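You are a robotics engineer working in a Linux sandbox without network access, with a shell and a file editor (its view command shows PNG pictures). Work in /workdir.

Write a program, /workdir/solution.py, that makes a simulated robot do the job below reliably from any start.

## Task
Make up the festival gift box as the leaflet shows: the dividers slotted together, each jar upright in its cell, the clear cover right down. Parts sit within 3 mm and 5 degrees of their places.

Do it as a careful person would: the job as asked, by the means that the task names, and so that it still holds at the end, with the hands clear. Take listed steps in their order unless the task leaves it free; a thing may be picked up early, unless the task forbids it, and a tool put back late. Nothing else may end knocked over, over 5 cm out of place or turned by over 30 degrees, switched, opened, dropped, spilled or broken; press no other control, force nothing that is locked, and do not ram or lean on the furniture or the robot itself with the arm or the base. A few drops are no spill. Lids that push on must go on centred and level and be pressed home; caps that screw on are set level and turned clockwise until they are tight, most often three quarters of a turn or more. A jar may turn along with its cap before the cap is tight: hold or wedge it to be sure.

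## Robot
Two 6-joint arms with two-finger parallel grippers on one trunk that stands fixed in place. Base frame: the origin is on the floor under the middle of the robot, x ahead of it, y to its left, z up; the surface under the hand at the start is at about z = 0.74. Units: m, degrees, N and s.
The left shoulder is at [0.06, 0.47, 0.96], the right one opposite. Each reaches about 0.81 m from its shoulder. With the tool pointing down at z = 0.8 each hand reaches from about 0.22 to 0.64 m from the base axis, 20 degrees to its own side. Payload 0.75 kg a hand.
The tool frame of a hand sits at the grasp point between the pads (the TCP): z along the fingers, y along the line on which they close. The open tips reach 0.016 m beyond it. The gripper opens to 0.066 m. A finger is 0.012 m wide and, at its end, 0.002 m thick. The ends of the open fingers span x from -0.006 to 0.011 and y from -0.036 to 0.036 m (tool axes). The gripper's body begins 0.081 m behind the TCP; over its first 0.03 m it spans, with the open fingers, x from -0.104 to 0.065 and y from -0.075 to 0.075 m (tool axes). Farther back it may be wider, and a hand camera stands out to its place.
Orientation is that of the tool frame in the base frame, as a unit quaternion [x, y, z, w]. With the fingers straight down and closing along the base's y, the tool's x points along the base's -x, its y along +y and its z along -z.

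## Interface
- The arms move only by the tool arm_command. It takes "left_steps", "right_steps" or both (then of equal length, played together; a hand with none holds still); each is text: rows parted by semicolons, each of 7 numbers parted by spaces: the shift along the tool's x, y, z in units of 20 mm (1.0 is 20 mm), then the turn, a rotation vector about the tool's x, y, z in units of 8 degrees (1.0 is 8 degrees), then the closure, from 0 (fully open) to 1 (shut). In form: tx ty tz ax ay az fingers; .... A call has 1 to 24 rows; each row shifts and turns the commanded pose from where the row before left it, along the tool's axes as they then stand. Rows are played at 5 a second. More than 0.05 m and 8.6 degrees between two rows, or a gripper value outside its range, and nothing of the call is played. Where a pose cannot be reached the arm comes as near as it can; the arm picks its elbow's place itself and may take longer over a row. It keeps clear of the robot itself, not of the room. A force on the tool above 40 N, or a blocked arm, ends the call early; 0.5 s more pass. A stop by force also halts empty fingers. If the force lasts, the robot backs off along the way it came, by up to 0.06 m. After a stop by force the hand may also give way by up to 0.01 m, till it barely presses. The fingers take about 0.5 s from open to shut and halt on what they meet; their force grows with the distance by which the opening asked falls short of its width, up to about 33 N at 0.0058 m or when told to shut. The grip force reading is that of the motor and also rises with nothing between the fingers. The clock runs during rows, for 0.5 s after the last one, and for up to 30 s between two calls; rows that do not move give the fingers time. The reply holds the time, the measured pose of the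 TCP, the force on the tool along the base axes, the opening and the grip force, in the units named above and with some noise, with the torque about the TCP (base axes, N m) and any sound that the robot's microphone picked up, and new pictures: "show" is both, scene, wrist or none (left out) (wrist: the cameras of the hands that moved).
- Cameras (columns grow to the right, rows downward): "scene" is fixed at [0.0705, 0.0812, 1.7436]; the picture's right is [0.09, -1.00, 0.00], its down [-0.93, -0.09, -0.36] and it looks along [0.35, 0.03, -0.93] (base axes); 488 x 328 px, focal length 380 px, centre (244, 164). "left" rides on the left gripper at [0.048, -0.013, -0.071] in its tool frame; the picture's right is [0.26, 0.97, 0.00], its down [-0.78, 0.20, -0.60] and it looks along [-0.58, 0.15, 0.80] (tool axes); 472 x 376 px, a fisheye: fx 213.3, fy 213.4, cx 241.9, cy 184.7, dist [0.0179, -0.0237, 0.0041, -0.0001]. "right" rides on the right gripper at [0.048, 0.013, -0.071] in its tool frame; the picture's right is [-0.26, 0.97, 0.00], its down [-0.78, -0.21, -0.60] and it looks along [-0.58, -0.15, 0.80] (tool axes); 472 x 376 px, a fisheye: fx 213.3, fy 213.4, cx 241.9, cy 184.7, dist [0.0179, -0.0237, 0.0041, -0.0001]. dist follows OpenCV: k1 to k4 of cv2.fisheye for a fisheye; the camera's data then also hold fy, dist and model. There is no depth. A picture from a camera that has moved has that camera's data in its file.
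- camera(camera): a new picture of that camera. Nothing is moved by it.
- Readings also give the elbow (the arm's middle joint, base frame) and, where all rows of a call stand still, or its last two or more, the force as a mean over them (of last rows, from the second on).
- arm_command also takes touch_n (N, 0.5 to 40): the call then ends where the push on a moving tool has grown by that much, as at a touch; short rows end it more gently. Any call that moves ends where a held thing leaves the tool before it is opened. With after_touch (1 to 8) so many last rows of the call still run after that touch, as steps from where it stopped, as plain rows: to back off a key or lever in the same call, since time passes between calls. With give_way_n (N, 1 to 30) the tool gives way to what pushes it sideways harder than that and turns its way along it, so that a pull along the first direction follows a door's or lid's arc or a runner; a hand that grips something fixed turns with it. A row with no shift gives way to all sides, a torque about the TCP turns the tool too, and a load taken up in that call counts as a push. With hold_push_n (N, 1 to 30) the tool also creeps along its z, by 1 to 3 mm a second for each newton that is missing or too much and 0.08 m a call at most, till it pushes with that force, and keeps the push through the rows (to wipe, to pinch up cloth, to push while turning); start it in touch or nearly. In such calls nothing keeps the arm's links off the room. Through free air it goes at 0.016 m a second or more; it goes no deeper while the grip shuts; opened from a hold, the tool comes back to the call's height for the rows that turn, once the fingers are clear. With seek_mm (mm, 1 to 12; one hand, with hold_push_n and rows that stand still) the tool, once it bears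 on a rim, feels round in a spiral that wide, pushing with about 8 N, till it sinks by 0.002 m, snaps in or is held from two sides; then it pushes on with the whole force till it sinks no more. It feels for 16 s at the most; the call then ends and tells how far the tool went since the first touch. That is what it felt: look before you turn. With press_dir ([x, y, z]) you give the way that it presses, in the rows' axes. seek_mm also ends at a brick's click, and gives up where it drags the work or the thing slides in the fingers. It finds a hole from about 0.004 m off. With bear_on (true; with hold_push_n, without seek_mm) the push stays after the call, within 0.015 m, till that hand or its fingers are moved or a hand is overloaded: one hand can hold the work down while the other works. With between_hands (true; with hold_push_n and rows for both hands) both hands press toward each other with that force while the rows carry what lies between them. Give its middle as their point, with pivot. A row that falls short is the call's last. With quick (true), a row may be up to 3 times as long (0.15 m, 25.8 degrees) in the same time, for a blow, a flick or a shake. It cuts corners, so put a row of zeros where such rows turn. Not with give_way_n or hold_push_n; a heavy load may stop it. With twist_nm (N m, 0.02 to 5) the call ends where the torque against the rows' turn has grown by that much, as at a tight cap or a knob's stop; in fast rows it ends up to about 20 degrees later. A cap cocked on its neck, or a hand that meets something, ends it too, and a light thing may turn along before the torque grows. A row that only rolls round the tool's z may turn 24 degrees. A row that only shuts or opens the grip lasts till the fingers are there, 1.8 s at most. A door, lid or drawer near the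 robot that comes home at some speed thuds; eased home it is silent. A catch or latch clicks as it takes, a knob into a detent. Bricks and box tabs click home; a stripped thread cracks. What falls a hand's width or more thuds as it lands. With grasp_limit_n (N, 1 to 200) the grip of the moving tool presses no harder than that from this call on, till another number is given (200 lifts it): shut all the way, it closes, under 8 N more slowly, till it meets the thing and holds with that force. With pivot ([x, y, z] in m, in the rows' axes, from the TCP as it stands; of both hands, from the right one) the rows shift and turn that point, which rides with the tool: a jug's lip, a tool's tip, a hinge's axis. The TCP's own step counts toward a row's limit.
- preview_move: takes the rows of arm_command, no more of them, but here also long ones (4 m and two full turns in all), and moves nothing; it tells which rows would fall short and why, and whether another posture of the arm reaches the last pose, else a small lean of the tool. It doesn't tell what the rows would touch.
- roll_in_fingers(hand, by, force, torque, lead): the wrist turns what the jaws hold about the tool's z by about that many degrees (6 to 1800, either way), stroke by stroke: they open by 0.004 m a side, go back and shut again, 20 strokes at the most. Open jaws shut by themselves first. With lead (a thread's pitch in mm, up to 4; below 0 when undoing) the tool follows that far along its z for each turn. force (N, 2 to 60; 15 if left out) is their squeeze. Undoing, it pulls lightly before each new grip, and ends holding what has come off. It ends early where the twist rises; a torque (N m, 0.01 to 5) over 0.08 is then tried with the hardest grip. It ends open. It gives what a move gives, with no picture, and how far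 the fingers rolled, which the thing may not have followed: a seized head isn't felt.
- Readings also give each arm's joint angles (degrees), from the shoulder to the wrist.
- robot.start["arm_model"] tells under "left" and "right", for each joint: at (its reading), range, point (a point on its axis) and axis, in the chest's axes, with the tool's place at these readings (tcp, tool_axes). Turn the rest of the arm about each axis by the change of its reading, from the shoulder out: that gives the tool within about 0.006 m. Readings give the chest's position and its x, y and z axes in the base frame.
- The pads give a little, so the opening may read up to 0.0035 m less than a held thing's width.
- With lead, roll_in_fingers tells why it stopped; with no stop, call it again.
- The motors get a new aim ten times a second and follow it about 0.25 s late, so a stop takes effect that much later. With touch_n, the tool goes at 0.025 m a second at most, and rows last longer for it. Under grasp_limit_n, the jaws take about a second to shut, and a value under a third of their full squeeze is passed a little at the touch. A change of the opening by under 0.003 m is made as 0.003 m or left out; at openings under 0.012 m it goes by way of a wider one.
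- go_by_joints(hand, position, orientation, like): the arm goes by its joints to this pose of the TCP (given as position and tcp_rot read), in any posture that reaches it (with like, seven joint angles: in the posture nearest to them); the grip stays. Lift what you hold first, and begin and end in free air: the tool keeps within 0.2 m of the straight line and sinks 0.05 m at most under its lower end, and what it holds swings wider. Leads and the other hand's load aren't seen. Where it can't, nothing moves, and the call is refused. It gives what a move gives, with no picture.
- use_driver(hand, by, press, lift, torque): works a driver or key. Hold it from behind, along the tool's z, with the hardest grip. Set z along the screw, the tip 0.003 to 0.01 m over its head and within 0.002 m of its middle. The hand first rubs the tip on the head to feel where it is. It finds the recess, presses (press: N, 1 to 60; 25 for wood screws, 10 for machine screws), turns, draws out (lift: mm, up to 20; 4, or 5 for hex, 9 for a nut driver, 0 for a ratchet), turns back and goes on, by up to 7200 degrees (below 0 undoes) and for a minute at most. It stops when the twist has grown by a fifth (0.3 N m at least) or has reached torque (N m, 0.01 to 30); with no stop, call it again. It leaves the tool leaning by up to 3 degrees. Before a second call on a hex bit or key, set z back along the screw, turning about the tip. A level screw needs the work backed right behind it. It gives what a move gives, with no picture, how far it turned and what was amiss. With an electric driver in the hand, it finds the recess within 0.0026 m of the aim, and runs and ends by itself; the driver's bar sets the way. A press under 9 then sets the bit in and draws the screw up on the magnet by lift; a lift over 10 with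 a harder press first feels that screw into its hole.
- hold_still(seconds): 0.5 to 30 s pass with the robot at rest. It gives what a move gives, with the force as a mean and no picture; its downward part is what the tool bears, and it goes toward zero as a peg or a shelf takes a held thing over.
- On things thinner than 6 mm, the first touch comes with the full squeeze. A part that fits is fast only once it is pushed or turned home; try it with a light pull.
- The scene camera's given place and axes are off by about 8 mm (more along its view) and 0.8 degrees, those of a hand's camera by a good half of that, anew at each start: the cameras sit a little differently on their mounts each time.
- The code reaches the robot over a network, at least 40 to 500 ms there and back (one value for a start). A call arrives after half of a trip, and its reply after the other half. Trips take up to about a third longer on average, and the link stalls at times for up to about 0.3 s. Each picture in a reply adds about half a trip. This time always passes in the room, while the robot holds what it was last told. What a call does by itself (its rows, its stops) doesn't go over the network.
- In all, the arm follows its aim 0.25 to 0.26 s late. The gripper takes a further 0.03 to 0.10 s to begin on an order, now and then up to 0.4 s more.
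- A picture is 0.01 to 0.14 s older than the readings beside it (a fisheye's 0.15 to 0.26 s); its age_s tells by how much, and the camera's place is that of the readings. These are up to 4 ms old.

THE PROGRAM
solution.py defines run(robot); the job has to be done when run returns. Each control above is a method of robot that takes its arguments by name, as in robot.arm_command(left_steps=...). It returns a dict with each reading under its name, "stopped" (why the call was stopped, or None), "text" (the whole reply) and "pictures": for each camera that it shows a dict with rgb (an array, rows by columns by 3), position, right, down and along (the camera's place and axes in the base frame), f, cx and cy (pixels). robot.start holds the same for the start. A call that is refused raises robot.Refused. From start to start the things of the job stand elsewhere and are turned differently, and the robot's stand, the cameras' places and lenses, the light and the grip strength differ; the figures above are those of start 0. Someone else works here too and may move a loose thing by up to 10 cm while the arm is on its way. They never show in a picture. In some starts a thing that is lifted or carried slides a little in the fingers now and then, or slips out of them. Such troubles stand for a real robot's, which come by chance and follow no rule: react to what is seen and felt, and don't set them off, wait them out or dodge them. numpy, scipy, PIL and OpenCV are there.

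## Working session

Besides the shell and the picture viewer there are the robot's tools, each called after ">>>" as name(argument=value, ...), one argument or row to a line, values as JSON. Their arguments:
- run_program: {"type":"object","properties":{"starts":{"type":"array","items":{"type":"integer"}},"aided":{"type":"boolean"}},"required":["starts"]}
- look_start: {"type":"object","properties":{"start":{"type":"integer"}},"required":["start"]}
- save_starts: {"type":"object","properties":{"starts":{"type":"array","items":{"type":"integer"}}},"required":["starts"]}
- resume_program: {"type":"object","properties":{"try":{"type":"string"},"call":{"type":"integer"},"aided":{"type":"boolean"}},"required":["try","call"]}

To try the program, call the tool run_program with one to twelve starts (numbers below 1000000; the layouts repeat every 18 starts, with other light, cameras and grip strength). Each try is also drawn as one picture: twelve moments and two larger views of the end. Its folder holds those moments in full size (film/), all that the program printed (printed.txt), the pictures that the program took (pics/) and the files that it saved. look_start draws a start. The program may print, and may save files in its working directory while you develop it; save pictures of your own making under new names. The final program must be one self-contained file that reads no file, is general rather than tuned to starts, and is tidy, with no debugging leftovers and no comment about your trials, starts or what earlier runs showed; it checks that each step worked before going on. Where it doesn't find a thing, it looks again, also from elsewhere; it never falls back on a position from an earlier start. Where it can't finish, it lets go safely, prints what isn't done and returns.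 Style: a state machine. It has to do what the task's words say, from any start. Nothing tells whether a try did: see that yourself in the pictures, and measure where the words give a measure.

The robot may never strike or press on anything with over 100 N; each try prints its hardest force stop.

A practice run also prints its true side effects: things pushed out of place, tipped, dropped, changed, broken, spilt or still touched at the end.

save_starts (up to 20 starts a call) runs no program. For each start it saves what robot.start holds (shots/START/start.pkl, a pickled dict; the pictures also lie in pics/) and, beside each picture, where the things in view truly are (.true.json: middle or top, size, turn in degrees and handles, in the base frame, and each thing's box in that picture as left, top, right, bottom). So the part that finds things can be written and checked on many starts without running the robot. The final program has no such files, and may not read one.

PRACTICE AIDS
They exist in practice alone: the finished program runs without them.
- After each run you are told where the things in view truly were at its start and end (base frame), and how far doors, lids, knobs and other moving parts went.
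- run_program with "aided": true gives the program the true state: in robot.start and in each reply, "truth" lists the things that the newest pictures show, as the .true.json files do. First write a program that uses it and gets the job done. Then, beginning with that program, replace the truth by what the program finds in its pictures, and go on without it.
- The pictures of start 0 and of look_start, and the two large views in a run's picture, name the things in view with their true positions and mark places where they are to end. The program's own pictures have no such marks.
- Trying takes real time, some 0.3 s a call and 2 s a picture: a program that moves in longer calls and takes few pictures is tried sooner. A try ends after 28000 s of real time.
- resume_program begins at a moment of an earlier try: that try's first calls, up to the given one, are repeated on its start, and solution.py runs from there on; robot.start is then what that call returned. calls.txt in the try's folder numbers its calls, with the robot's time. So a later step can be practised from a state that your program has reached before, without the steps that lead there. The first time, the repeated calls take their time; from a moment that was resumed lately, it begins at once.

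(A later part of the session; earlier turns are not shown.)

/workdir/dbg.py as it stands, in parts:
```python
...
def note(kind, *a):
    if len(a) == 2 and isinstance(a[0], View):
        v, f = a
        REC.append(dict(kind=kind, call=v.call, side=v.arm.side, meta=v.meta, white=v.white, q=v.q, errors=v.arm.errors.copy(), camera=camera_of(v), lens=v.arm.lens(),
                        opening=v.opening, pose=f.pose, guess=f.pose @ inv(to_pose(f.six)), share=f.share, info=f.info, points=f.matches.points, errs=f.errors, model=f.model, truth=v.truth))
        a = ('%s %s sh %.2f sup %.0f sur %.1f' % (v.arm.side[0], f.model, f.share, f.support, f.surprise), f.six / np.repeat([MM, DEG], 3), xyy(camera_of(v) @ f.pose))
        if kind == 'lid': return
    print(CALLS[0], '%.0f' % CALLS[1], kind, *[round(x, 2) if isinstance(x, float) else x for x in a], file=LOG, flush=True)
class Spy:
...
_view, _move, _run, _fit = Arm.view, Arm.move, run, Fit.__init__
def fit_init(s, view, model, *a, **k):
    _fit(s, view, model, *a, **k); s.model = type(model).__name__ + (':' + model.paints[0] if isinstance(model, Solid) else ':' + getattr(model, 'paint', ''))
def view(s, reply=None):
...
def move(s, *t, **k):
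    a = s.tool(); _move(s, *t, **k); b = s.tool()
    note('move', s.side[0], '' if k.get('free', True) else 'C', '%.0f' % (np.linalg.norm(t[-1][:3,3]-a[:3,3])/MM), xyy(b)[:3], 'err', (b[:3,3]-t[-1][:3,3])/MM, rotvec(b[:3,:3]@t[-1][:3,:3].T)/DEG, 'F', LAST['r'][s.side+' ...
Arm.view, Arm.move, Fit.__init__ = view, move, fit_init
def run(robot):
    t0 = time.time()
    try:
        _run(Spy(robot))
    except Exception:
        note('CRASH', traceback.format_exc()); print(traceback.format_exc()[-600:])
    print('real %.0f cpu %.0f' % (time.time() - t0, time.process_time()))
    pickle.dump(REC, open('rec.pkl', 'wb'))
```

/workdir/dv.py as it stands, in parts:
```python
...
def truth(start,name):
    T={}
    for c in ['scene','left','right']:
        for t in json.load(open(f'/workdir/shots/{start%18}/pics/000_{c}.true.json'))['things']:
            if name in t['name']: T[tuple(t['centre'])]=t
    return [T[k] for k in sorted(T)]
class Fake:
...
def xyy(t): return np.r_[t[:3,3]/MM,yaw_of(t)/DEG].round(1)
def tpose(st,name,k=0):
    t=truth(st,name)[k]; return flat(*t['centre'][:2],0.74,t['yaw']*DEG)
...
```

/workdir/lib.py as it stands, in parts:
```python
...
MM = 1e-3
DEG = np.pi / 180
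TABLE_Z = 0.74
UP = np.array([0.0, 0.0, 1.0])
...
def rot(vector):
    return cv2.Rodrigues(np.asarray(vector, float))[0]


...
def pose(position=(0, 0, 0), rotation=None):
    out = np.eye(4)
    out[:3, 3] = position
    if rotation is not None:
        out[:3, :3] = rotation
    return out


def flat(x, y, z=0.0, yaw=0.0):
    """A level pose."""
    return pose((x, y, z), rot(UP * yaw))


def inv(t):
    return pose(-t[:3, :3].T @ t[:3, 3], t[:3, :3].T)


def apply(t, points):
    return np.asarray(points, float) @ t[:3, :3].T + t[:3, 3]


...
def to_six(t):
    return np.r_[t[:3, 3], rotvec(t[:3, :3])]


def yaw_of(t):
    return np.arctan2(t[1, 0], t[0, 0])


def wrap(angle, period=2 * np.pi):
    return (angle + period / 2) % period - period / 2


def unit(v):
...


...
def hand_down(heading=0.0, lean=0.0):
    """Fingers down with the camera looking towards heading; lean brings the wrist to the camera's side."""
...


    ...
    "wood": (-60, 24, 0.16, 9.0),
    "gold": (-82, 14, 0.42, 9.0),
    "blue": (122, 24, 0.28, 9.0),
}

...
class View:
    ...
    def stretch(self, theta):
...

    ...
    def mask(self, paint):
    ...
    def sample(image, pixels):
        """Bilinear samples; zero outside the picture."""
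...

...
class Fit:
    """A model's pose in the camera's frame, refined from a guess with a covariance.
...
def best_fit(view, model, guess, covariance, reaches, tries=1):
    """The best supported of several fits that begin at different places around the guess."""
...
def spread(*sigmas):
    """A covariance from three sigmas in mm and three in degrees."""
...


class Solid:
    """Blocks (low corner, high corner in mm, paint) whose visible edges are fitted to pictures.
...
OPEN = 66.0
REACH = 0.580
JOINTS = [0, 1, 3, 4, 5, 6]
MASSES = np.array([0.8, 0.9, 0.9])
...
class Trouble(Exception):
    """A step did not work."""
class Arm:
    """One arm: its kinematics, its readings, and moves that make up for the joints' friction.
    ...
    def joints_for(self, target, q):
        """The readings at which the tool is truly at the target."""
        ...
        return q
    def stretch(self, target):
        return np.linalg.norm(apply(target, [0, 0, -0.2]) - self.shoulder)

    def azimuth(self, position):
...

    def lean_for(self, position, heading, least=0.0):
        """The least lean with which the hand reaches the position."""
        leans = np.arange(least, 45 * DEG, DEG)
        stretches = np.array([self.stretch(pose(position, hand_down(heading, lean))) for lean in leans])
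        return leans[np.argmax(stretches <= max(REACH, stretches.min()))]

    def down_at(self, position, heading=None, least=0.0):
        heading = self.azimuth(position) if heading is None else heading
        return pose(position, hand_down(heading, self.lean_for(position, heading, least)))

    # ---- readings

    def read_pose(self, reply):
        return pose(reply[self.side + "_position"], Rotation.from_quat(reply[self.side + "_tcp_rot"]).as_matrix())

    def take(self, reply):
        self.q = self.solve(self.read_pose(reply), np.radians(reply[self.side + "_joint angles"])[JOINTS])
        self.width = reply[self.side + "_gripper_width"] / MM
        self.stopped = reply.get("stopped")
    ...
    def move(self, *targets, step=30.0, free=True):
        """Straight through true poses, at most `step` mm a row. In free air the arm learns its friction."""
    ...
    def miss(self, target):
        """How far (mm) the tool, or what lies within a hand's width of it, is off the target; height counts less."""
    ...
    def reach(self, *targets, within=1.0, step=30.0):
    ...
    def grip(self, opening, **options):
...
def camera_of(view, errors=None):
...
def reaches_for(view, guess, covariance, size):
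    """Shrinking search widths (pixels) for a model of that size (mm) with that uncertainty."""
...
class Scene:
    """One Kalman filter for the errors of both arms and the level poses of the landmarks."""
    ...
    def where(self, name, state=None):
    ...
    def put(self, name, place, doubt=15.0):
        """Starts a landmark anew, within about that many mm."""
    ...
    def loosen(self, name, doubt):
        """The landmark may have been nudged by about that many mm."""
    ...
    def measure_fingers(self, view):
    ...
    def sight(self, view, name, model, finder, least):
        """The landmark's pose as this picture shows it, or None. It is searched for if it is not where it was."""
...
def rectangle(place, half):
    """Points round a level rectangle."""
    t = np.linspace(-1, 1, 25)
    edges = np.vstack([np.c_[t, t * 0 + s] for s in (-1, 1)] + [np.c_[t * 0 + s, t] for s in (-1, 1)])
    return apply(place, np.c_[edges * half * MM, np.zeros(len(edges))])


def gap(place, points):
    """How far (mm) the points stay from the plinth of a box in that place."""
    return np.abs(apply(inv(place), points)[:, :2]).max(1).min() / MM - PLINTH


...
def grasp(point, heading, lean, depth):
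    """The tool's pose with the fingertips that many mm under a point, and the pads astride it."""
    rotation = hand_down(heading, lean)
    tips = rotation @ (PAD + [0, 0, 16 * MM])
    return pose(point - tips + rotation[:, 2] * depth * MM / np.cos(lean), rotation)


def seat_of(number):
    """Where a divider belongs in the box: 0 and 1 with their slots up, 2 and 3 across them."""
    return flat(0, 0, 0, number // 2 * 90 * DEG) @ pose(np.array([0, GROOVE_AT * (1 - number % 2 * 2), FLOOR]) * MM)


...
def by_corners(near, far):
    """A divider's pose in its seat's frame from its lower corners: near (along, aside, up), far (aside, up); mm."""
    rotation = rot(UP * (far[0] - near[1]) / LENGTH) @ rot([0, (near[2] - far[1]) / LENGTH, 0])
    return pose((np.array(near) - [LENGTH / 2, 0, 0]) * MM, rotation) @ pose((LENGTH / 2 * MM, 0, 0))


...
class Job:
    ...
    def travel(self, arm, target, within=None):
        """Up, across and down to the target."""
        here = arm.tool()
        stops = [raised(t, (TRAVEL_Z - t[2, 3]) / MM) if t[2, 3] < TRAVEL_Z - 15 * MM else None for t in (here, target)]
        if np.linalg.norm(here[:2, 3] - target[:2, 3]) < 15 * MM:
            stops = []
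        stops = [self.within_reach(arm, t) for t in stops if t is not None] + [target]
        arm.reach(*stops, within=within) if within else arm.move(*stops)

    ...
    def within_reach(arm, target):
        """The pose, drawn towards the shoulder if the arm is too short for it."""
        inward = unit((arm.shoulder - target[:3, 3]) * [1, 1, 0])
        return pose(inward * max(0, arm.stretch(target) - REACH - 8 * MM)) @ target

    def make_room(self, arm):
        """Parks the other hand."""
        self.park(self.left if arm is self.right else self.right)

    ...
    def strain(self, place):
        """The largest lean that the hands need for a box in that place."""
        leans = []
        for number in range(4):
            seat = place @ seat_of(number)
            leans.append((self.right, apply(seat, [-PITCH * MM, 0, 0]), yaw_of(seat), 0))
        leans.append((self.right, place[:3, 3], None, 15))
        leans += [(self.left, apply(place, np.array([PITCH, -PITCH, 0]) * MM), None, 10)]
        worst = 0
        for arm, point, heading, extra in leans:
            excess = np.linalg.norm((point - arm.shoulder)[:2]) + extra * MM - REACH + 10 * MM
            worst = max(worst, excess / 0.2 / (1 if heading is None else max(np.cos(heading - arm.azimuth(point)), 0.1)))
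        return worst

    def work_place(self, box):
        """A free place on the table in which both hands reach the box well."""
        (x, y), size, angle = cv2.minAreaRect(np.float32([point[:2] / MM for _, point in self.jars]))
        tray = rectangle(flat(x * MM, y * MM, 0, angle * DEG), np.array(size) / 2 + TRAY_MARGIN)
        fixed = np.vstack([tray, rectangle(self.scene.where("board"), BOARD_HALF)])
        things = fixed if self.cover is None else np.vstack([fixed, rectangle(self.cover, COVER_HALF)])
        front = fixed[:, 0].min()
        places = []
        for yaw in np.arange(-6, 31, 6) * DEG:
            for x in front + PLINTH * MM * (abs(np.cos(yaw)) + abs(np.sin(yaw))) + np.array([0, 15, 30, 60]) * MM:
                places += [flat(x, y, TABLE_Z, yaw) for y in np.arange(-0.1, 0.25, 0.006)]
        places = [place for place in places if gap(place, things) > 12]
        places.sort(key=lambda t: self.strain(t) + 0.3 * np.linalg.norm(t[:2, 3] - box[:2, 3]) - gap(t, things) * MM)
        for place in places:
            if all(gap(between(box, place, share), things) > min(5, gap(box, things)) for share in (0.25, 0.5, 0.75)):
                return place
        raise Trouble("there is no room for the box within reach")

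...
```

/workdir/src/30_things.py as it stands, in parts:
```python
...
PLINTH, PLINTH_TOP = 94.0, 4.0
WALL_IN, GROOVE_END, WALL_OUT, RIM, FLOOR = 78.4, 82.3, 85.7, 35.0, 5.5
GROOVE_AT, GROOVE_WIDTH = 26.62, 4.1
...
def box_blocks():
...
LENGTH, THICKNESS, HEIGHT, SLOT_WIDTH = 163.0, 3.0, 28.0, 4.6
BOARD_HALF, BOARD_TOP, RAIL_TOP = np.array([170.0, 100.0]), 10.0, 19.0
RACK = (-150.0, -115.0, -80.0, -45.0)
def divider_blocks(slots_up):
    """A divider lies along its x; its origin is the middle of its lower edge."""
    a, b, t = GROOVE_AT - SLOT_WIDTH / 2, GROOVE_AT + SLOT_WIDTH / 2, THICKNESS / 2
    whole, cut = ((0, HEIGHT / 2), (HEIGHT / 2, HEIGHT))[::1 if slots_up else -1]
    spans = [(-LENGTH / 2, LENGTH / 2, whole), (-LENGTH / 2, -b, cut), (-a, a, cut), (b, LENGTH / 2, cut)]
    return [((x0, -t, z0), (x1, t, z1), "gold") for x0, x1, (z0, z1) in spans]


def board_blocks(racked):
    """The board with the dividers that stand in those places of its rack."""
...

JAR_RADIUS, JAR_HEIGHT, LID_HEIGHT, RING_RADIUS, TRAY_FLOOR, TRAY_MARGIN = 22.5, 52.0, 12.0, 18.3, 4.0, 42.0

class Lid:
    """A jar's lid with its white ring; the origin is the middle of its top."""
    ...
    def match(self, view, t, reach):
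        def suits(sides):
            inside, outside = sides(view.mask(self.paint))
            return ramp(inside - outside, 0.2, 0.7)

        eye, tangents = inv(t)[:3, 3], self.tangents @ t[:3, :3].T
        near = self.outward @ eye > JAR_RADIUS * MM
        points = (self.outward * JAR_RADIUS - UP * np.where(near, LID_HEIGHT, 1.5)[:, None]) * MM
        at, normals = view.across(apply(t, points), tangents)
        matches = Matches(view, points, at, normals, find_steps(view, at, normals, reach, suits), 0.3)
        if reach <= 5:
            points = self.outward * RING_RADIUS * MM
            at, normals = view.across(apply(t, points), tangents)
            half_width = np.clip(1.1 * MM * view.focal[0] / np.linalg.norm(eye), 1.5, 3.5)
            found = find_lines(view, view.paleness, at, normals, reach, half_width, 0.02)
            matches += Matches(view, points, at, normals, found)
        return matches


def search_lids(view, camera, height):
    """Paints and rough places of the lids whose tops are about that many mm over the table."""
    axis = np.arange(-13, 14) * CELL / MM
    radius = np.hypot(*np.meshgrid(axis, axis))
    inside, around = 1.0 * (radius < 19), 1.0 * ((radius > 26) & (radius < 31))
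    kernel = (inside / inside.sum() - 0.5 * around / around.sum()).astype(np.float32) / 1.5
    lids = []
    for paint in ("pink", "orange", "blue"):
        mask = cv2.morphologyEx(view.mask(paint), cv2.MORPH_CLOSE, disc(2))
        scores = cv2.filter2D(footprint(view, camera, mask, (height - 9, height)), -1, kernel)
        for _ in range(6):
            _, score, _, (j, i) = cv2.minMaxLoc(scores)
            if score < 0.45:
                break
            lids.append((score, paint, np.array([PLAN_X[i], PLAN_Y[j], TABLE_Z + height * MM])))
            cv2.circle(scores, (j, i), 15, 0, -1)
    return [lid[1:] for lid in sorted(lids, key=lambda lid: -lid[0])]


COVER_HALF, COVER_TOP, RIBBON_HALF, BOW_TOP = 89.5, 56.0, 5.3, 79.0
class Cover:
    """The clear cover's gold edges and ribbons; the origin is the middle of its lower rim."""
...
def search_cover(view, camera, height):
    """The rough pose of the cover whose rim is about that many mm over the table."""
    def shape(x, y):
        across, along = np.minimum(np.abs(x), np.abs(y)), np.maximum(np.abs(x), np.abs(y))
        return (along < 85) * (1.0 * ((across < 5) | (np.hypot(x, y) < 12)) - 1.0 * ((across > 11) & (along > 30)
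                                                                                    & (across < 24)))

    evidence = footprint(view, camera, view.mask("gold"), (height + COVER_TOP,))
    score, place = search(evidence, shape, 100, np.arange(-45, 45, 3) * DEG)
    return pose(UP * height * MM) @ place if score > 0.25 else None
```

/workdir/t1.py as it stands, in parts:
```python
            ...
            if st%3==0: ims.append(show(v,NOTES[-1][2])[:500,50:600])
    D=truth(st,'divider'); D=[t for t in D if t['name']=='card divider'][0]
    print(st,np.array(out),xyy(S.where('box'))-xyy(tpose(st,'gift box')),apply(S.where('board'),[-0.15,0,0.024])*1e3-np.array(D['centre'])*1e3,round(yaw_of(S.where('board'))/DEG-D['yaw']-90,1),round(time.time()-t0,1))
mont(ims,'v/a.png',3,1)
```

```bash
cd /workdir && python3 - <<'E'
p='src/20_view.py'; s=open(p).read()
s=s.replace('''    "gold": (-82, 14, 0.42, 9.0),
''','''    "gold": (-82, 14, 0.42, 9.0),
    "card": (-63, 34, 0.28, 9.0),
''')
open(p,'w').write(s)

p='src/30_things.py'; s=open(p).read()
s=s.replace("RIM, FLOOR = 78.4, 82.3, 85.7, 35.0, 5.5","RIM, FLOOR = 78.4, 82.3, 85.7, 35.0, 5.0")
s=s.replace('''    return [((x0, -t, z0), (x1, t, z1), "gold") for x0, x1, (z0, z1) in spans]
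''','''    return [((x0, -t, z0), (x1, t, z1), "card") for x0, x1, (z0, z1) in spans]


def top_edge(view, t):
    """For the divider with this pose in the camera's frame: how much of its top edge looks gold,
    and how clearly both slots break that edge (each 0 to 1)."""
    along, aside = np.meshgrid(np.arange(-10, 10.1, 0.5), np.arange(-2, 2.1, 0.5))
    beside, golds, breaks = np.abs(along[0]) > 5, [], []
    for middle in (-GROOVE_AT, GROOVE_AT):
        pixels = view.pixels(apply(t, np.stack([along + middle, aside, 0 * along + HEIGHT], -1) * MM))
        gold, light = view.sample(view.mask("gold"), pixels), view.sample(view.value, pixels)
        row = (gold * light)[:, beside].mean(1).argmax()
        trend = np.polyval(np.polyfit(along[0, beside], light[row, beside], 1), along[0])
        golds.append(gold[row, beside].mean())
        breaks.append(np.abs(light[row] / np.maximum(trend, 0.01) - 1)[~beside].max())
    return np.mean(golds), min(breaks)
''')
s=s.replace("JAR_RADIUS, JAR_HEIGHT, LID_HEIGHT, RING_RADIUS, TRAY_FLOOR, TRAY_MARGIN = 22.5, 52.0, 12.0,","JAR_RADIUS, JAR_HEIGHT, LID_HEIGHT, RING_RADIUS, TRAY_FLOOR, TRAY_MARGIN = 22.0, 52.0, 14.0,")
s=s.replace("np.where(near, LID_HEIGHT, 1.5)","np.where(near, LID_HEIGHT, 0.5)")
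s=s.replace('''def search_lids(view''','''class Packed:
    """The box together with the lids (paint, place in the box) of the jars that stand in it."""

    def __init__(self, box, lids):
        self.box, self.lids = box, lids

    def match(self, view, t, reach):
        matches = self.box.match(view, t, reach)
        for paint, point in self.lids:
            lid = Lid(paint).match(view, t @ pose(point), reach)
            lid.points, lid.weights = lid.points + point, 0.3 * lid.weights
            matches += lid
        return matches


def search_lids(view''')
open(p,'w').write(s)

p='src/40_arm.py'; s=open(p).read()
a=s.index('    def lean_for'); b=s.index('    # ---- readings')
s=s[:a]+'''    def lean_for(self, position, heading):
        """The least lean with which the hand reaches the position; beyond MOST_LEAN if none does."""
        leans, offset = np.arange(0, MOST_LEAN, DEG), position - self.shoulder
        ahead = offset[0] * np.cos(heading) + offset[1] * np.sin(heading)
        stretches = np.sqrt(offset @ offset + WRIST ** 2 + 2 * WRIST * (np.cos(leans) * offset[2] - np.sin(leans) * ahead))
        if stretches.min() > REACH:
            return MOST_LEAN + (stretches.min() - REACH) / WRIST
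        return leans[np.argmax(stretches <= REACH)]

    def facing(self, place, period=np.pi):
        """The place, turned by a multiple of the period so that its x points away from the shoulder."""
        off = yaw_of(place) - self.azimuth(place[:3, 3])
        return place @ flat(0, 0, 0, wrap(off, period) - off)

'''+s[b:]
s=s.replace("REACH = 0.580\n","REACH, WRIST, MOST_LEAN = 0.580, 0.2, 42 * DEG\n").replace("apply(target, [0, 0, -0.2])","apply(target, [0, 0, -WRIST])")
open(p,'w').write(s)
E
cat > src/60_job.py <<'E'


# ---------------------------------------------------------------- the job

TRAVEL_Z = TABLE_Z + 135 * MM
PITCH = 2 * GROOVE_AT
DEPTH = RIM - FLOOR
PAD = np.array([3.0, 0.0, 0.0]) * MM
CELLS = ([("pink", (0, 0))] + [("orange", cell) for cell in ((0, -1), (1, 0), (-1, 0), (0, 1))]
         + [("blue", cell) for cell in ((1, -1), (-1, -1), (1, 1), (-1, 1))])
DIVIDER_GRIP = np.array([-PITCH, 0, HEIGHT]) * MM
BOW = UP * BOW_TOP * MM


def raised(target, height):
    return pose(UP * height * MM) @ target


def apart(a, b):
    """The level distance (mm) between two poses."""
    return np.linalg.norm(a[:2, 3] - b[:2, 3]) / MM


def rectangle(place, half):
    """Points round a level rectangle."""
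    t = np.linspace(-1, 1, 25)
    edges = np.vstack([np.c_[t, t * 0 + s] for s in (-1, 1)] + [np.c_[t * 0 + s, t] for s in (-1, 1)])
    return apply(place, np.c_[edges * half * MM, np.zeros(len(edges))])


def gap(place, points):
    """How far (mm) the points stay from the plinth of a box in that place."""
    return np.abs(apply(inv(place), points)[:, :2]).max(1).min() / MM - PLINTH


def between(a, b, share):
    return flat(*(a[:3, 3] + share * (b[:3, 3] - a[:3, 3])), yaw_of(a) + share * wrap(yaw_of(b) - yaw_of(a)))


def grasp(point, heading, lean, depth):
    """The tool's pose with the fingertips that many mm under a point, and the pads astride it."""
    rotation = hand_down(heading, lean)
    tips = rotation @ (PAD + [0, 0, 16 * MM])
    return pose(point - tips + rotation[:, 2] * depth * MM / np.cos(lean), rotation)


def divider_seat(number):
    """Where a divider belongs in the box: 0 and 1 with their slots up, 2 and 3 across them."""
    return flat(0, 0, 0, number // 2 * 90 * DEG) @ pose(np.array([0, GROOVE_AT * (1 - number % 2 * 2), FLOOR]) * MM)


def lid_seat(number):
    """Where a jar's lid belongs in the box, turned to a diagonal, where the fingers have room."""
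    return flat(*np.r_[np.array(CELLS[number][1]) * PITCH, FLOOR + JAR_HEIGHT] * MM, 45 * DEG)


COVER_SEAT = pose(UP * PLINTH_TOP * MM)


def rack_place(number):
    return flat(RACK[number] * MM, 0, BOARD_TOP * MM, 90 * DEG)


def by_corners(near, far):
    """A divider's pose in its seat's frame from its lower corners: near (along, aside, up), far (aside, up); mm."""
    rotation = rot(UP * (far[0] - near[1]) / LENGTH) @ rot([0, (near[2] - far[1]) / LENGTH, 0])
    return pose((np.array(near) - [LENGTH / 2, 0, 0]) * MM, rotation) @ pose((LENGTH / 2 * MM, 0, 0))


def shifts(t, points):
    """How far (mm) the pose shifts these points (mm)."""
    return apply(t, np.array(points) * MM) / MM - points


DIVIDER_CORNERS = [(-LENGTH / 2, 0, 0), (LENGTH / 2, 0, 0)]
JAR_ENDS = [(0, 0, 0), (0, 0, -JAR_HEIGHT)]
COVER_CORNERS = [(x, y, 0) for x in (-COVER_HALF, COVER_HALF) for y in (-COVER_HALF, COVER_HALF)]


class Load:
    """A part in a hand: its model, its seat in the box, its pose in the tool's frame and how that may change."""

    def __init__(self, arm, model, seat, slip, state):
        self.arm, self.model, self.seat, self.slip, self.state = arm, model, seat, slip, state
        self.held = self.origin = self.width = None


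class Job:
    """Each state is a method that returns the next one, or raises Trouble."""

    def __init__(self, robot):
        self.robot = robot
        self.arms = self.left, self.right = Arm(robot, "left"), Arm(robot, "right")
        self.scene = Scene(self.arms, ["box", "board"])
        self.racked = dict.fromkeys(range(4))  # place in the rack: slots up?
        self.seated = []
        self.jars = []  # (paint, top of the lid) of the jars outside the box
        self.filled = {}  # cell: top of the lid in the box
        self.cover, self.covered = None, False
        self.box = self.load = None
        self.models = {}

    # ---- moving about

    def travel(self, arm, target, within=None):
        """Up, across and down to the target."""
        here = arm.tool()
        stops = [raised(t, (TRAVEL_Z - t[2, 3]) / MM) for t in (here, target)
                 if t[2, 3] < TRAVEL_Z - 15 * MM and apart(here, target) > 15]
        stops = [self.within_reach(arm, t) for t in stops] + [target]
        arm.reach(*stops, within=within) if within else arm.move(*stops)

    @staticmethod
    def within_reach(arm, target):
        """The pose, drawn towards the shoulder if the arm is too short for it."""
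        inward = unit((arm.shoulder - target[:3, 3]) * [1, 1, 0])
        return pose(inward * max(0, arm.stretch(target) - REACH - 12 * MM)) @ target

    def make_room(self, arm):
        """Parks the other hand."""
        self.park(self.left if arm is self.right else self.right)

    def park(self, arm):
        position = np.array([0.27, 0.75 * arm.shoulder[1], 0.98])
        target = pose(position, hand_down(arm.azimuth(position)))
        if arm.miss(target) > 40:
            arm.opening = OPEN
            self.travel(arm, target)

    def look(self, arm, point, distance, turn=0.0):
        """A picture of the point from that many mm away, with the hand turned by that many degrees."""
        self.make_room(arm)
        for lean in np.arange(6 * DEG, MOST_LEAN + 10 * DEG, 2 * DEG):
            rotation = hand_down(arm.azimuth(point) + turn * DEG, lean)
            ray = rotation @ [-np.sin(14 * DEG), 0, np.cos(14 * DEG)]
            target = pose(point - ray * distance * MM - rotation @ arm.mount[:3, 3], rotation)
            target[2, 3] = max(target[2, 3], TRAVEL_Z - 10 * MM)
            if arm.stretch(target) < REACH:
                break
        self.travel(arm, self.within_reach(arm, target))
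        return arm.view()

    def nearer(self, point):
        return min(self.arms, key=lambda arm: np.linalg.norm(point - arm.shoulder))

    @staticmethod
    def lean_for(arm, places, point, height):
        """The lean with which a hand, headed along their x, reaches that point of these places and that much higher."""
        return max(3 * DEG, *(arm.lean_for(apply(t, point) + UP * height * MM, yaw_of(t)) for t in places))

    def divider_hand(self, source, seat):
        """The lean and the arm that suit carrying a divider between these places, and the places as it faces them."""
        options = []
        for arm in self.arms:
            places = [arm.facing(source), arm.facing(seat)]
            options.append((self.lean_for(arm, places, DIVIDER_GRIP, 50), arm, places))
        return min(options, key=lambda option: option[0])

    # ---- seeing

    def model(self, blocks):
        key = repr(blocks)
        if key not in self.models:
            self.models[key] = Solid(blocks)
        return self.models[key]

    def contents(self):
        """Blocks without paint for what stands in the box."""
        blocks = []
        for number in self.seated:
            ends = np.array([(-LENGTH, -THICKNESS, 0), (LENGTH, THICKNESS, 2 * HEIGHT)]) / 2
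            blocks.append((*(apply(divider_seat(number), ends * MM) / MM).round(2), ""))
        for number in self.filled:
            top = lid_seat(number)[:3, 3] / MM
            blocks += [(top - [a, b, JAR_HEIGHT], top + [a, b, 1], "") for a, b in ((23, 10), (10, 23), (19, 19))]
        return blocks

    def see_box(self, view):
        lids = [(CELLS[number][0], point) for number, point in self.filled.items()]
        place = self.scene.sight(view, "box", Packed(self.model(box_blocks() + self.contents()), lids), search_box, 0.35)
        self.box = self.box if place is None else place
        return place

    def see_board(self, view):
        return self.scene.sight(view, "board", self.model(board_blocks(self.racked)), search_board, 0.45)

    @staticmethod
    def see(view, model, guess, covariance, least):
        """The pose of a thing that is about where it is guessed, or None."""
        camera = camera_of(view)
        guess = inv(camera) @ guess
        fit = best_fit(view, model, guess, covariance, reaches_for(view, guess, covariance, 50), 4)
        note("see", view, fit)
        return camera @ fit.pose if fit.share > least and fit.support > 15 else None

    def see_cover(self, view):
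        guess = search_cover(view, camera_of(view), BOARD_TOP)
        cover = None if guess is None else self.see(view, Cover(), guess, spread(8, 8, 8, 3, 3, 4), 0.45)
        self.cover = self.cover if cover is None else cover
        return cover

    def see_jars(self, view):
        for paint, point in search_lids(view, camera_of(view), TRAY_FLOOR + JAR_HEIGHT):
            if self.box is None or gap(self.box, point[None]) > 0:
                lid = self.see(view, Lid(paint), pose(point), spread(4, 4, 3, 1, 1, 0.1), 0.3)
                if lid is not None:
                    self.forget_jar(lid[:3, 3])
                    self.jars.append((paint, lid[:3, 3]))

    def forget_jar(self, point):
        self.jars = [jar for jar in self.jars if np.linalg.norm(jar[1] - point) > 35 * MM]

    def see_all(self, view):
        self.see_box(view)
        self.see_board(view)
        self.see_jars(view)
        self.see_cover(view)

    def search(self, what, found, near=None):
        """Looks from one place after another until found() holds."""
        points = ([] if near is None else [near]) + [np.array([0.44, y, TABLE_Z]) for y in (0.33, 0.08, -0.1, -0.28)]
        for turn in (0, 35, -35):
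            for point in points:
                if found():
                    return
                self.see_all(self.look(self.nearer(point), point, 280, turn))
        if not found():
            raise Trouble(f"cannot find {what}")

    # ---- handling

    def pick(self, load, place, hold, see, opening, force, widths):
        """Comes down on a thing in steps, with see(view, place) telling anew where it is, and grips it."""
        arm = load.arm
        self.make_room(arm)
        arm.opening = opening
        for height, within in ((70, 5), (28, 3), (0, 1.3)):
            target = raised(place @ hold, height)
            self.travel(arm, target, within) if height else arm.reach(target, within=within, step=12)
            place = see(arm.view(), place)
            if place is None or arm.miss(raised(place @ hold, height)) > 4 + height / 2:
                raise Trouble("a thing is not where it was")
        arm.grip(0, grasp_limit_n=force)
        note("grip", arm.width)
        if not widths[0] < arm.width < widths[1]:
            raise Trouble("the grip missed")
        load.origin, load.width, load.held = arm.tool(), arm.width, inv(arm.tool()) @ place
        load.held[1, 3] -= (load.held @ inv(hold) @ pose(PAD))[1, 3] * 0 + apply(load.held, hold[:3, 3])[1]
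        self.load = load

    def lift(self, height):
        arm = self.load.arm
        arm.move(raised(arm.tool(), height), step=12, free=False)

    def goal(self, offset):
        """The tool's pose that brings the load to that offset from its seat."""
        return self.box @ self.load.seat @ offset @ inv(self.load.held)

    def offset(self):
        return inv(self.box @ self.load.seat) @ self.load.arm.tool() @ self.load.held

    def watch(self):
        """Looks at the box and the load; returns the load's offset from its seat."""
        load = self.load
        view = load.arm.view()
        if self.see_box(view) is None:
            raise Trouble("the box is not where it was")
        tool = load.arm.tool(view.q)
        for slip in (load.slip, 9 * load.slip):
            place = self.see(view, load.model, tool @ load.held, slip, 0.35)
            if place is not None:
                load.held = inv(tool) @ place
                break
        note("offset", to_six(self.offset()) / np.repeat([MM, DEG], 3), "" if place is not None else "UNSEEN")
        return self.offset()

    def hover(self, offset, within):
        """Brings the load to that offset from its seat, in free air."""
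        arm = self.load.arm
        for _ in range(5):
            self.travel(arm, self.goal(offset), within)
            self.watch()
            if arm.miss(self.goal(offset)) < 1.5 * within + 0.5:
                return
        raise Trouble("the part does not come to its place")

    def nudge(self, *offsets):
        """A slow move in which the load may touch; returns where it has got to."""
        self.load.arm.move(*map(self.goal, offsets), step=5, free=False)
        self.scene.loosen("box", 1)
        return self.watch()

    def release(self, opening):
        arm = self.load.arm
        arm.grip(opening)
        self.load = None
        self.scene.loosen("box", 1.5)
        arm.move(self.within_reach(arm, raised(arm.tool(), 45)), step=15)
        arm.opening = OPEN
        return arm

    # ---- states

    def survey(self):
        for arm in self.arms:
            view = arm.view(self.robot.start)
            self.scene.measure_fingers(view)
            self.see_all(view)
        self.search("the box and the board", lambda: len(self.scene.found) == 2)
        for arm, turns in ((self.right, (-30, 25)), (self.left, (40, -40))):
            if arm is self.right:
                self.see_all(self.look(arm, apply(self.scene.where("board"), [0.04, 0, 0.04]), 280, -15))
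            elif self.jars:
                self.see_all(self.look(arm, np.mean([point for _, point in self.jars], 0), 260))
            for turn in turns:
                self.see_all(self.look(arm, self.scene.where("box")[:3, 3], 250, turn))
        self.search("the jars", lambda: len(self.jars) >= 8)
        return self.pull_box

    def strain(self, box):
        """The largest lean that the hands need for a box in that place."""
        board = self.scene.where("board")
        leans = [self.divider_hand(board @ rack_place(k), box @ divider_seat(k))[0] for k in range(4)]
        leans.append(self.lean_for(self.right, [self.right.facing(box @ flat(0, 0, 0, 45 * DEG), 90 * DEG)], BOW, 50) * 0.7)
        corner = self.left.facing(box @ lid_seat(5), 90 * DEG)
        return max(*leans, self.lean_for(self.left, [corner], 0 * UP, 60))

    def work_place(self, box):
        """A free place on the table in which both hands reach the box well."""
        (x, y), size, angle = cv2.minAreaRect(np.float32([point[:2] / MM for _, point in self.jars]))
        tray = rectangle(flat(x * MM, y * MM, 0, angle * DEG), np.array(size) / 2 + TRAY_MARGIN)
        fixed = np.vstack([tray, rectangle(self.scene.where("board"), BOARD_HALF)])
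        things = fixed if self.cover is None else np.vstack([fixed, rectangle(self.cover, COVER_HALF)])
        places = []
        for yaw in np.arange(-12, 31, 6) * DEG:
            nearest = fixed[:, 0].min() + PLINTH * MM * (abs(np.cos(yaw)) + abs(np.sin(yaw)))
            for x in nearest + np.array([0, 15, 30, 60]) * MM:
                places += [flat(x, y, TABLE_Z, yaw) for y in np.arange(-0.1, 0.25, 0.008)]
        places = [place for place in places if gap(place, things) > 12]
        places.sort(key=lambda t: self.strain(t) + (0.3 * apart(t, box) - 2 * min(gap(t, things), 30)) * MM)
        for place in places:
            if all(gap(between(box, place, share), things) > min(5, gap(box, things)) for share in (0.25, 0.5, 0.75)):
                return place
        return box

    def pull_box(self):
        """Draws the box by its near wall to where the hands reach it well."""
        box = self.scene.where("box")
        goal = self.work_place(box)
        note("goal", xyy(goal), self.strain(goal) / DEG, self.strain(box) / DEG)
        if self.strain(box) < self.strain(goal) + 5 * DEG:
            return self.next_part
        wall = np.array([-(WALL_IN + WALL_OUT) / 2, 0, RIM]) * MM
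        lean, arm, heading = min(((self.lean_for(arm, [t @ flat(*wall, heading) for t in (box, goal)], 0 * UP, 50),
                                   arm, heading) for arm, heading in zip(self.arms, (-90 * DEG, 90 * DEG))),
                                 key=lambda option: option[0])
        hold = grasp(wall, heading, lean, 15)
        self.pick(Load(arm, None, None, None, None), box, hold, lambda view, _: self.see_box(view), 30, 25, (5, 11))
        held, self.load = self.load.held, None
        arm.move(raised(goal @ inv(held), 1), step=10, free=False)
        arm.grip(30)
        self.scene.put("box", arm.tool() @ held, 10)
        arm.move(raised(arm.tool(), 40), step=15)
        arm.opening = OPEN
        if self.see_box(self.look(arm, self.scene.where("box")[:3, 3], 220)) is None:
            raise Trouble("the box is not where it was drawn")
        return self.pull_box

    def next_part(self):
        self.box = self.scene.where("box")
        if len(self.seated) < 4:
            return self.fetch_divider
        if len(self.filled) < len(CELLS):
            return self.fetch_jar
        return self.finish if self.covered else self.fetch_cover

    def fetch_divider(self):
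        number = len(self.seated)
        slots_up = number < 2
        rack = next((k for k, kind in self.racked.items() if kind in (None, slots_up)), None)
        if rack is None:
            raise Trouble("no divider of the right kind is left")
        board = self.scene.where("board")
        lean, arm, (place, seat) = self.divider_hand(board @ rack_place(rack), self.box @ divider_seat(number))
        on_board = inv(board) @ place

        def see(view, _):
            board = self.see_board(view)
            if board is not None and self.racked[rack] is None:
                gold, broken = top_edge(view, inv(camera_of(view)) @ board @ on_board)
                note("edge", gold, broken)
                self.racked[rack] = broken > 0.25
            return board @ on_board if board is not None and self.racked[rack] == slots_up else None

        note("divider", arm.side, lean / DEG)
        load = Load(arm, self.model(divider_blocks(slots_up)), inv(self.box) @ seat, spread(2, 0.4, 2, 0.6, 2, 0.4),
                    self.seat_divider)
        self.pick(load, place, grasp(DIVIDER_GRIP, 0, lean, 13), see, 20, 200, (1, 4.5))
        del self.racked[rack]
        self.scene.loosen("board", 3)
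        self.lift(22)
        return self.seat_divider

    def seat_divider(self):
        """Dips one lower corner into its groove, then the other, and lowers the divider."""
        arm = self.load.arm
        self.hover(by_corners((0, 0, DEPTH + 35), (0, DEPTH + 35)), 5)
        self.hover(by_corners((0.7, 0, DEPTH + 8), (0, DEPTH + 15)), 1.5)
        for end in (0, 1):
            for aside in (0, 0.7, -0.7, 1.4, -1.4):
                over, under = ([by_corners((0.7, aside, DEPTH + up), (aside, DEPTH + 9 + up)) for up in (3, -4)],
                               [by_corners((-0.4, 0, DEPTH - 6), (aside, DEPTH + up)) for up in (3, -5)])[end]
                arm.reach(self.goal(over), within=0.8, step=6)
                if shifts(self.nudge(under), DIVIDER_CORNERS)[end, 2] < DEPTH - 1.8:
                    break
            else:
                raise Trouble("the divider does not enter its groove")
        ring = [(1.2, 0), (0, 1), (-1.2, 0), (0, -1), (1.2, 1), (-1.2, 1), (-1.2, -1), (1.2, -1), (0, 0)]
        for height in (HEIGHT / 2 + 3, HEIGHT / 2 - 6, -1.5):
            reached = shifts(self.nudge(pose(UP * height * MM)), DIVIDER_CORNERS)[:, 2].max()
            for _ in range(4):
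                if reached < max(height + 3, 1.5):
                    break
                offset = self.nudge(*(pose(np.array([x, y, max(height, reached - 5)]) * MM) for x, y in ring))
                reached = shifts(offset, DIVIDER_CORNERS)[:, 2].max()
            else:
                raise Trouble("the divider does not go down")
        self.seated.append(len(self.seated))
        self.release(14)
        self.see_box(self.look(arm, self.scene.where("box")[:3, 3], 200))
        return self.next_part

    def fetch_jar(self):
        number = next(k for k in range(len(CELLS)) if k not in self.filled)
        paint = CELLS[number][0]
        self.search(f"a jar with a {paint} lid", lambda: any(jar[0] == paint for jar in self.jars),
                    np.mean([point for _, point in self.jars], 0) if self.jars else None)
        seat = self.box @ lid_seat(number)
        point = min((jar[1] for jar in self.jars if jar[0] == paint), key=lambda point: apart(pose(point), seat))
        self.forget_jar(point)
        others = np.array([jar[1] for jar in self.jars] + [(9, 9, 9)])
        options = []
        for arm in self.arms:
            for turn in np.arange(-90, 91, 10) * DEG:
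                places = [flat(*point, arm.azimuth(point) + turn), arm.facing(seat, 90 * DEG)]
                fingers = apply(places[0], np.array([(0, 36, 0), (0, -36, 0)]) * MM)
                room = np.linalg.norm((others[:, None] - fingers)[..., :2], axis=-1).min() / MM - JAR_RADIUS
                lean = self.lean_for(arm, places, 0 * UP, 60)
                cost = lean + 0.05 * abs(wrap(yaw_of(places[0]) - yaw_of(places[1]))) + max(0, 14 - room) * 3 * DEG
                options.append((cost, lean, arm, places))
        _, lean, arm, (place, seat) = min(options, key=lambda option: option[0])

        def see(view, place):
            lid = self.see(view, Lid(paint), place, spread(5, 5, 3, 0.7, 0.7, 0.1), 0.3)
            if lid is None:
                self.see_jars(view)
            return lid if lid is None else flat(*lid[:3, 3], yaw_of(place))

        load = Load(arm, Lid(paint), inv(self.box) @ seat, spread(2, 0.6, 2, 0.6, 2, 0.1), self.seat_jar)
        load.number = number
        self.pick(load, place, grasp(0 * UP, 0, lean, 18), see, 62, 22, (40, 47))
        self.lift(15)
        return self.seat_jar

    def seat_jar(self):
        load = self.load
        self.hover(pose(UP * (JAR_HEIGHT + 14) * MM), 5)
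        self.hover(pose(UP * (DEPTH + 6) * MM), 1.0)
        if self.nudge(pose(UP * (DEPTH - 12) * MM))[2, 3] > (DEPTH - 5) * MM:
            raise Trouble("the jar does not enter its cell")
        for _ in range(5):
            load.arm.reach(self.goal(pose(UP * 3 * MM)), within=0.9, step=8)
            off = shifts(self.nudge(pose(-UP * 0.7 * MM)), JAR_ENDS)
            if off[0, 2] < 1.3 and np.linalg.norm(off[:, :2], axis=1).max() < 1.4:
                break
        view = self.release(60).view()
        self.see_box(view)
        lid = self.see(view, load.model, self.box @ load.seat, spread(2, 2, 1, 1, 1, 0.1), 0.3)
        self.filled[load.number] = load.seat[:3, 3] if lid is None else (inv(self.box) @ lid)[:3, 3]
        note("placed", (self.filled[load.number] - load.seat[:3, 3]) / MM)
        return self.next_part

    def fetch_cover(self):
        self.search("the cover", lambda: self.cover is not None, self.scene.where("board")[:3, 3])
        turn = flat(0, 0, 0, 45 * DEG)
        arm = self.nearer(self.cover[:3, 3])
        places = [arm.facing(t @ turn, 90 * DEG) for t in (self.cover, self.box @ COVER_SEAT)]
        lean = self.lean_for(arm, places, BOW, 50)
        place, seat = (t @ inv(turn) for t in places)
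        self.cover = None

        def see(view, place):
            return self.see(view, Cover(), place, spread(6, 6, 4, 2, 2, 3), 0.45)

        load = Load(arm, Cover(), inv(self.box) @ seat, spread(2, 2, 3, 2, 2, 2), self.seat_cover)
        self.pick(load, place, grasp(BOW, 45 * DEG, lean, 19), see, OPEN, 200, (33, 45))
        self.lift(40)
        return self.seat_cover

    def seat_cover(self):
        load = self.load
        self.hover(pose(UP * (JAR_HEIGHT + 25) * MM), 5)
        self.hover(pose(UP * (RIM + 4) * MM), 0.9)
        for height in (RIM - 12, 10, -2):
            self.nudge(pose(UP * height * MM))
        view = self.release(OPEN).view()
        self.see_box(view)
        cover = self.see(view, load.model, self.box @ load.seat, spread(3, 3, 3, 2, 2, 2), 0.45)
        note("placed", shifts(inv(self.box @ load.seat) @ cover, COVER_CORNERS).ravel())
        self.covered = True
        return self.next_part

    def finish(self):
        for arm in self.arms:
            self.park(arm)

    def recover(self):
        """After a setback: goes on with the load if the hand still has it, else lets go and looks about."""
        load = self.load
        if load is not None and abs(load.arm.width - load.width) < 1 + 0.1 * load.width and load.arm.width > 1:
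            self.lift(max(10, (TRAVEL_Z - load.arm.tool()[2, 3]) / MM))
            return load.state
        self.load = None
        for arm in self.arms:
            if arm.tool()[2, 3] < 0.93:
                point = arm.tool()[:3, 3] * [1, 1, 0] + UP * TABLE_Z
                arm.grip(max(arm.opening, min(arm.width + 12, OPEN)))
                arm.move(self.within_reach(arm, raised(arm.tool(), 40)), step=15, free=False)
                arm.opening = OPEN
                self.see_all(self.look(arm, point, 260))
        if load is not None:
            note("DROPPED")
            for turn in (40, -40):
                self.see_all(self.look(load.arm, point, 220, turn))
            return None
        return self.next_part if self.seated else self.pull_box


def run(robot):
    job = Job(robot)
    state, setbacks = job.survey, 0
    while state and setbacks < 8:
        note("state", state.__name__)
        try:
            state = state()
        except (Trouble, robot.Refused) as trouble:
            print("Setback:", trouble)
            note("TROUBLE", str(trouble))
            state, setbacks = job.recover, setbacks + 1
E
python3 - <<'E'
p='/workdir/src/60_job.py'; s=open(p).read()
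s=s.replace("load.held[1, 3] -= (load.held @ inv(hold) @ pose(PAD))[1, 3] * 0 + apply(load.held, hold[:3, 3])[1]","load.held[1, 3] -= apply(load.held, hold[:3, 3])[1]")
open(p,'w').write(s)
p='/workdir/dbg.py'; s=open(p).read()
s=s.replace("s.model = type(model).__name__ + (':' + model.paints[0] if isinstance(model, Solid) else ':' + getattr(model, 'paint', ''))","s.model = type(model).__name__ + (':' + model.paints[0] if isinstance(model, Solid) else ':' + getattr(model, 'paint', ''))")
s=s.replace("        if kind == 'lid': return\n","        if kind == 'see' and f.model.startswith('Lid') and np.linalg.norm(f.pose[:3, 3]) > 0.16: return\n")
s=s.replace("Arm.view, Arm.move, Fit.__init__ = view, move, fit_init","""MOVES = []; _play = Arm.play
def play(s, commands, **k):
    m = dict(side=s.side, call=CALLS[0] + 1, q0=s.q.copy(), commands=np.array(commands), band=s.band.copy(), opening=s.opening, width=s.width); MOVES.append(m)
    try: _play(s, commands, **k)
    finally: m.update(q1=s.q.copy(), F=LAST['r'][s.side + '_ft_force'], M=LAST['r'][s.side + '_moment'], t=CALLS[1], stopped=s.stopped, cmd=s.command.copy())
Arm.view, Arm.move, Fit.__init__, Arm.play = view, move, fit_init, play""")
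s=s.replace("    a = s.tool(); _move(s, *t, **k); b = s.tool()\n","    a = s.tool(); want = s.joints_for(t[-1], s.q) if np.linalg.norm(t[-1][:3,3]-a[:3,3]) < 0.1 else None; _move(s, *t, **k); b = s.tool(); MOVES[-1].update(want=want, free=k.get('free', True))\n")
s=s.replace("    pickle.dump(REC, open('rec.pkl', 'wb'))","    pickle.dump(REC, open('rec.pkl', 'wb')); pickle.dump(MOVES, open('moves.pkl', 'wb'))")
open(p,'w').write(s)
E
cat > t5.py <<'E'
from dv import *
import lib
for st in range(18):
    job=Job(Fake(load(st))); t0=time.time()
    box=tpose(st,'gift box'); box=flat(*box[:3,3],wrap(yaw_of(box),90*DEG))
    T=truth(st,'card divider'); c=np.array([t['centre'] for t in T]); 
    job.scene.put('box',box)
    for arm in job.arms:
        v=arm.view(job.robot.start); job.scene.measure_fingers(v); job.see_all(v)
    job.jars=[('x',np.array(t['centre'])) for t in truth(st,'jar') if 'tray' not in t['name']]
    job.cover=tpose(st,'cover')
    t1=time.time(); g=job.work_place(box); board=job.scene.where('board')
    print(st,xyy(g)[[0,1,3]],'strain %.0f'%(job.strain(g)/DEG),[(o[1].side[0],round(o[0]/DEG)) for o in (job.divider_hand(board@rack_place(k),g@divider_seat(k)) for k in range(4))],'cover %.0f'%(job.lean_for(job.right,[job.right.facing(g@flat(0,0,0,45*DEG),90*DEG)],BOW,50)/DEG),'jar %.0f'%(job.lean_for(job.left,[job.left.facing(g@lid_seat(5),90*DEG)],0*UP,60)/DEG),'%.1f %.1f'%(t1-t0,time.time()-t1))
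E
python3 build.py dbg.py && python3 t5.py
```

```text
0 [323.6  36.    0. ] strain 3 [('r', 3), ('r', 3), ('r', 3), ('r', 3)] cover 3 jar 3 3.0 0.2
1 [351.6  44.    6. ] strain 5 [('r', 5), ('r', 3), ('r', 3), ('r', 3)] cover 7 jar 5 3.4 0.1
2 [343.9 100.    0. ] strain 15 [('l', 3), ('l', 3), ('r', 3), ('r', 9)] cover 21 jar 3 3.0 0.1
3 [350.9  44.    6. ] strain 5 [('r', 5), ('r', 3), ('r', 3), ('r', 3)] cover 7 jar 5 3.0 0.2
4 [354.5  36.    0. ] strain 8 [('r', 6), ('r', 3), ('r', 3), ('r', 3)] cover 5 jar 8 3.3 0.2
5 [413.1  44.   12. ] strain 16 [('r', 14), ('r', 3), ('r', 3), ('r', 16)] cover 16 jar 16 3.1 0.1
6 [375.1  44.   12. ] strain 9 [('r', 6), ('r', 3), ('r', 3), ('r', 4)] cover 10 jar 9 2.9 0.3
7 [341.6  44.    6. ] strain 4 [('r', 3), ('r', 3), ('r', 3), ('r', 3)] cover 5 jar 4 2.8 0.1
8 [360.3  44.    6. ] strain 7 [('r', 7), ('r', 3), ('r', 3), ('r', 3)] cover 8 jar 7 3.0 0.2
9 [410.4  44.   12. ] strain 16 [('r', 13), ('r', 3), ('r', 3), ('r', 15)] cover 15 jar 16 3.7 0.2
10 [340.7  44.    6. ] strain 4 [('r', 3), ('r', 3), ('r', 3), ('r', 3)] cover 5 jar 4 3.0 0.2
11 [376.2  36.    0. ] strain 12 [('r', 12), ('r', 3), ('r', 3), ('r', 3)] cover 8 jar 12 3.1 0.1
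12 [403.8  52.   -6. ] strain 13 [('l', 13), ('r', 3), ('r', 3), ('r', 6)] cover 17 jar 13 3.0 0.2
13 [354.  36.   0.] strain 8 [('r', 6), ('r', 3), ('r', 3), ('r', 3)] cover 5 jar 8 3.0 0.1
14 [343.  44.   6.] strain 4 [('r', 3), ('r', 3), ('r', 3), ('r', 3)] cover 5 jar 4 2.9 0.2
15 [400.4  36.    6. ] strain 16 [('r', 12), ('r', 3), ('r', 3), ('r', 5)] cover 12 jar 16 2.9 0.2
16 [356.8  44.    6. ] strain 6 [('r', 6), ('r', 3), ('r', 3), ('r', 3)] cover 7 jar 6 2.7 0.2
17 [425.8  76.    0. ] strain 21 [('l', 21), ('r', 18), ('r', 8), ('r', 21)] cover 26 jar 12 2.9 0.1
```

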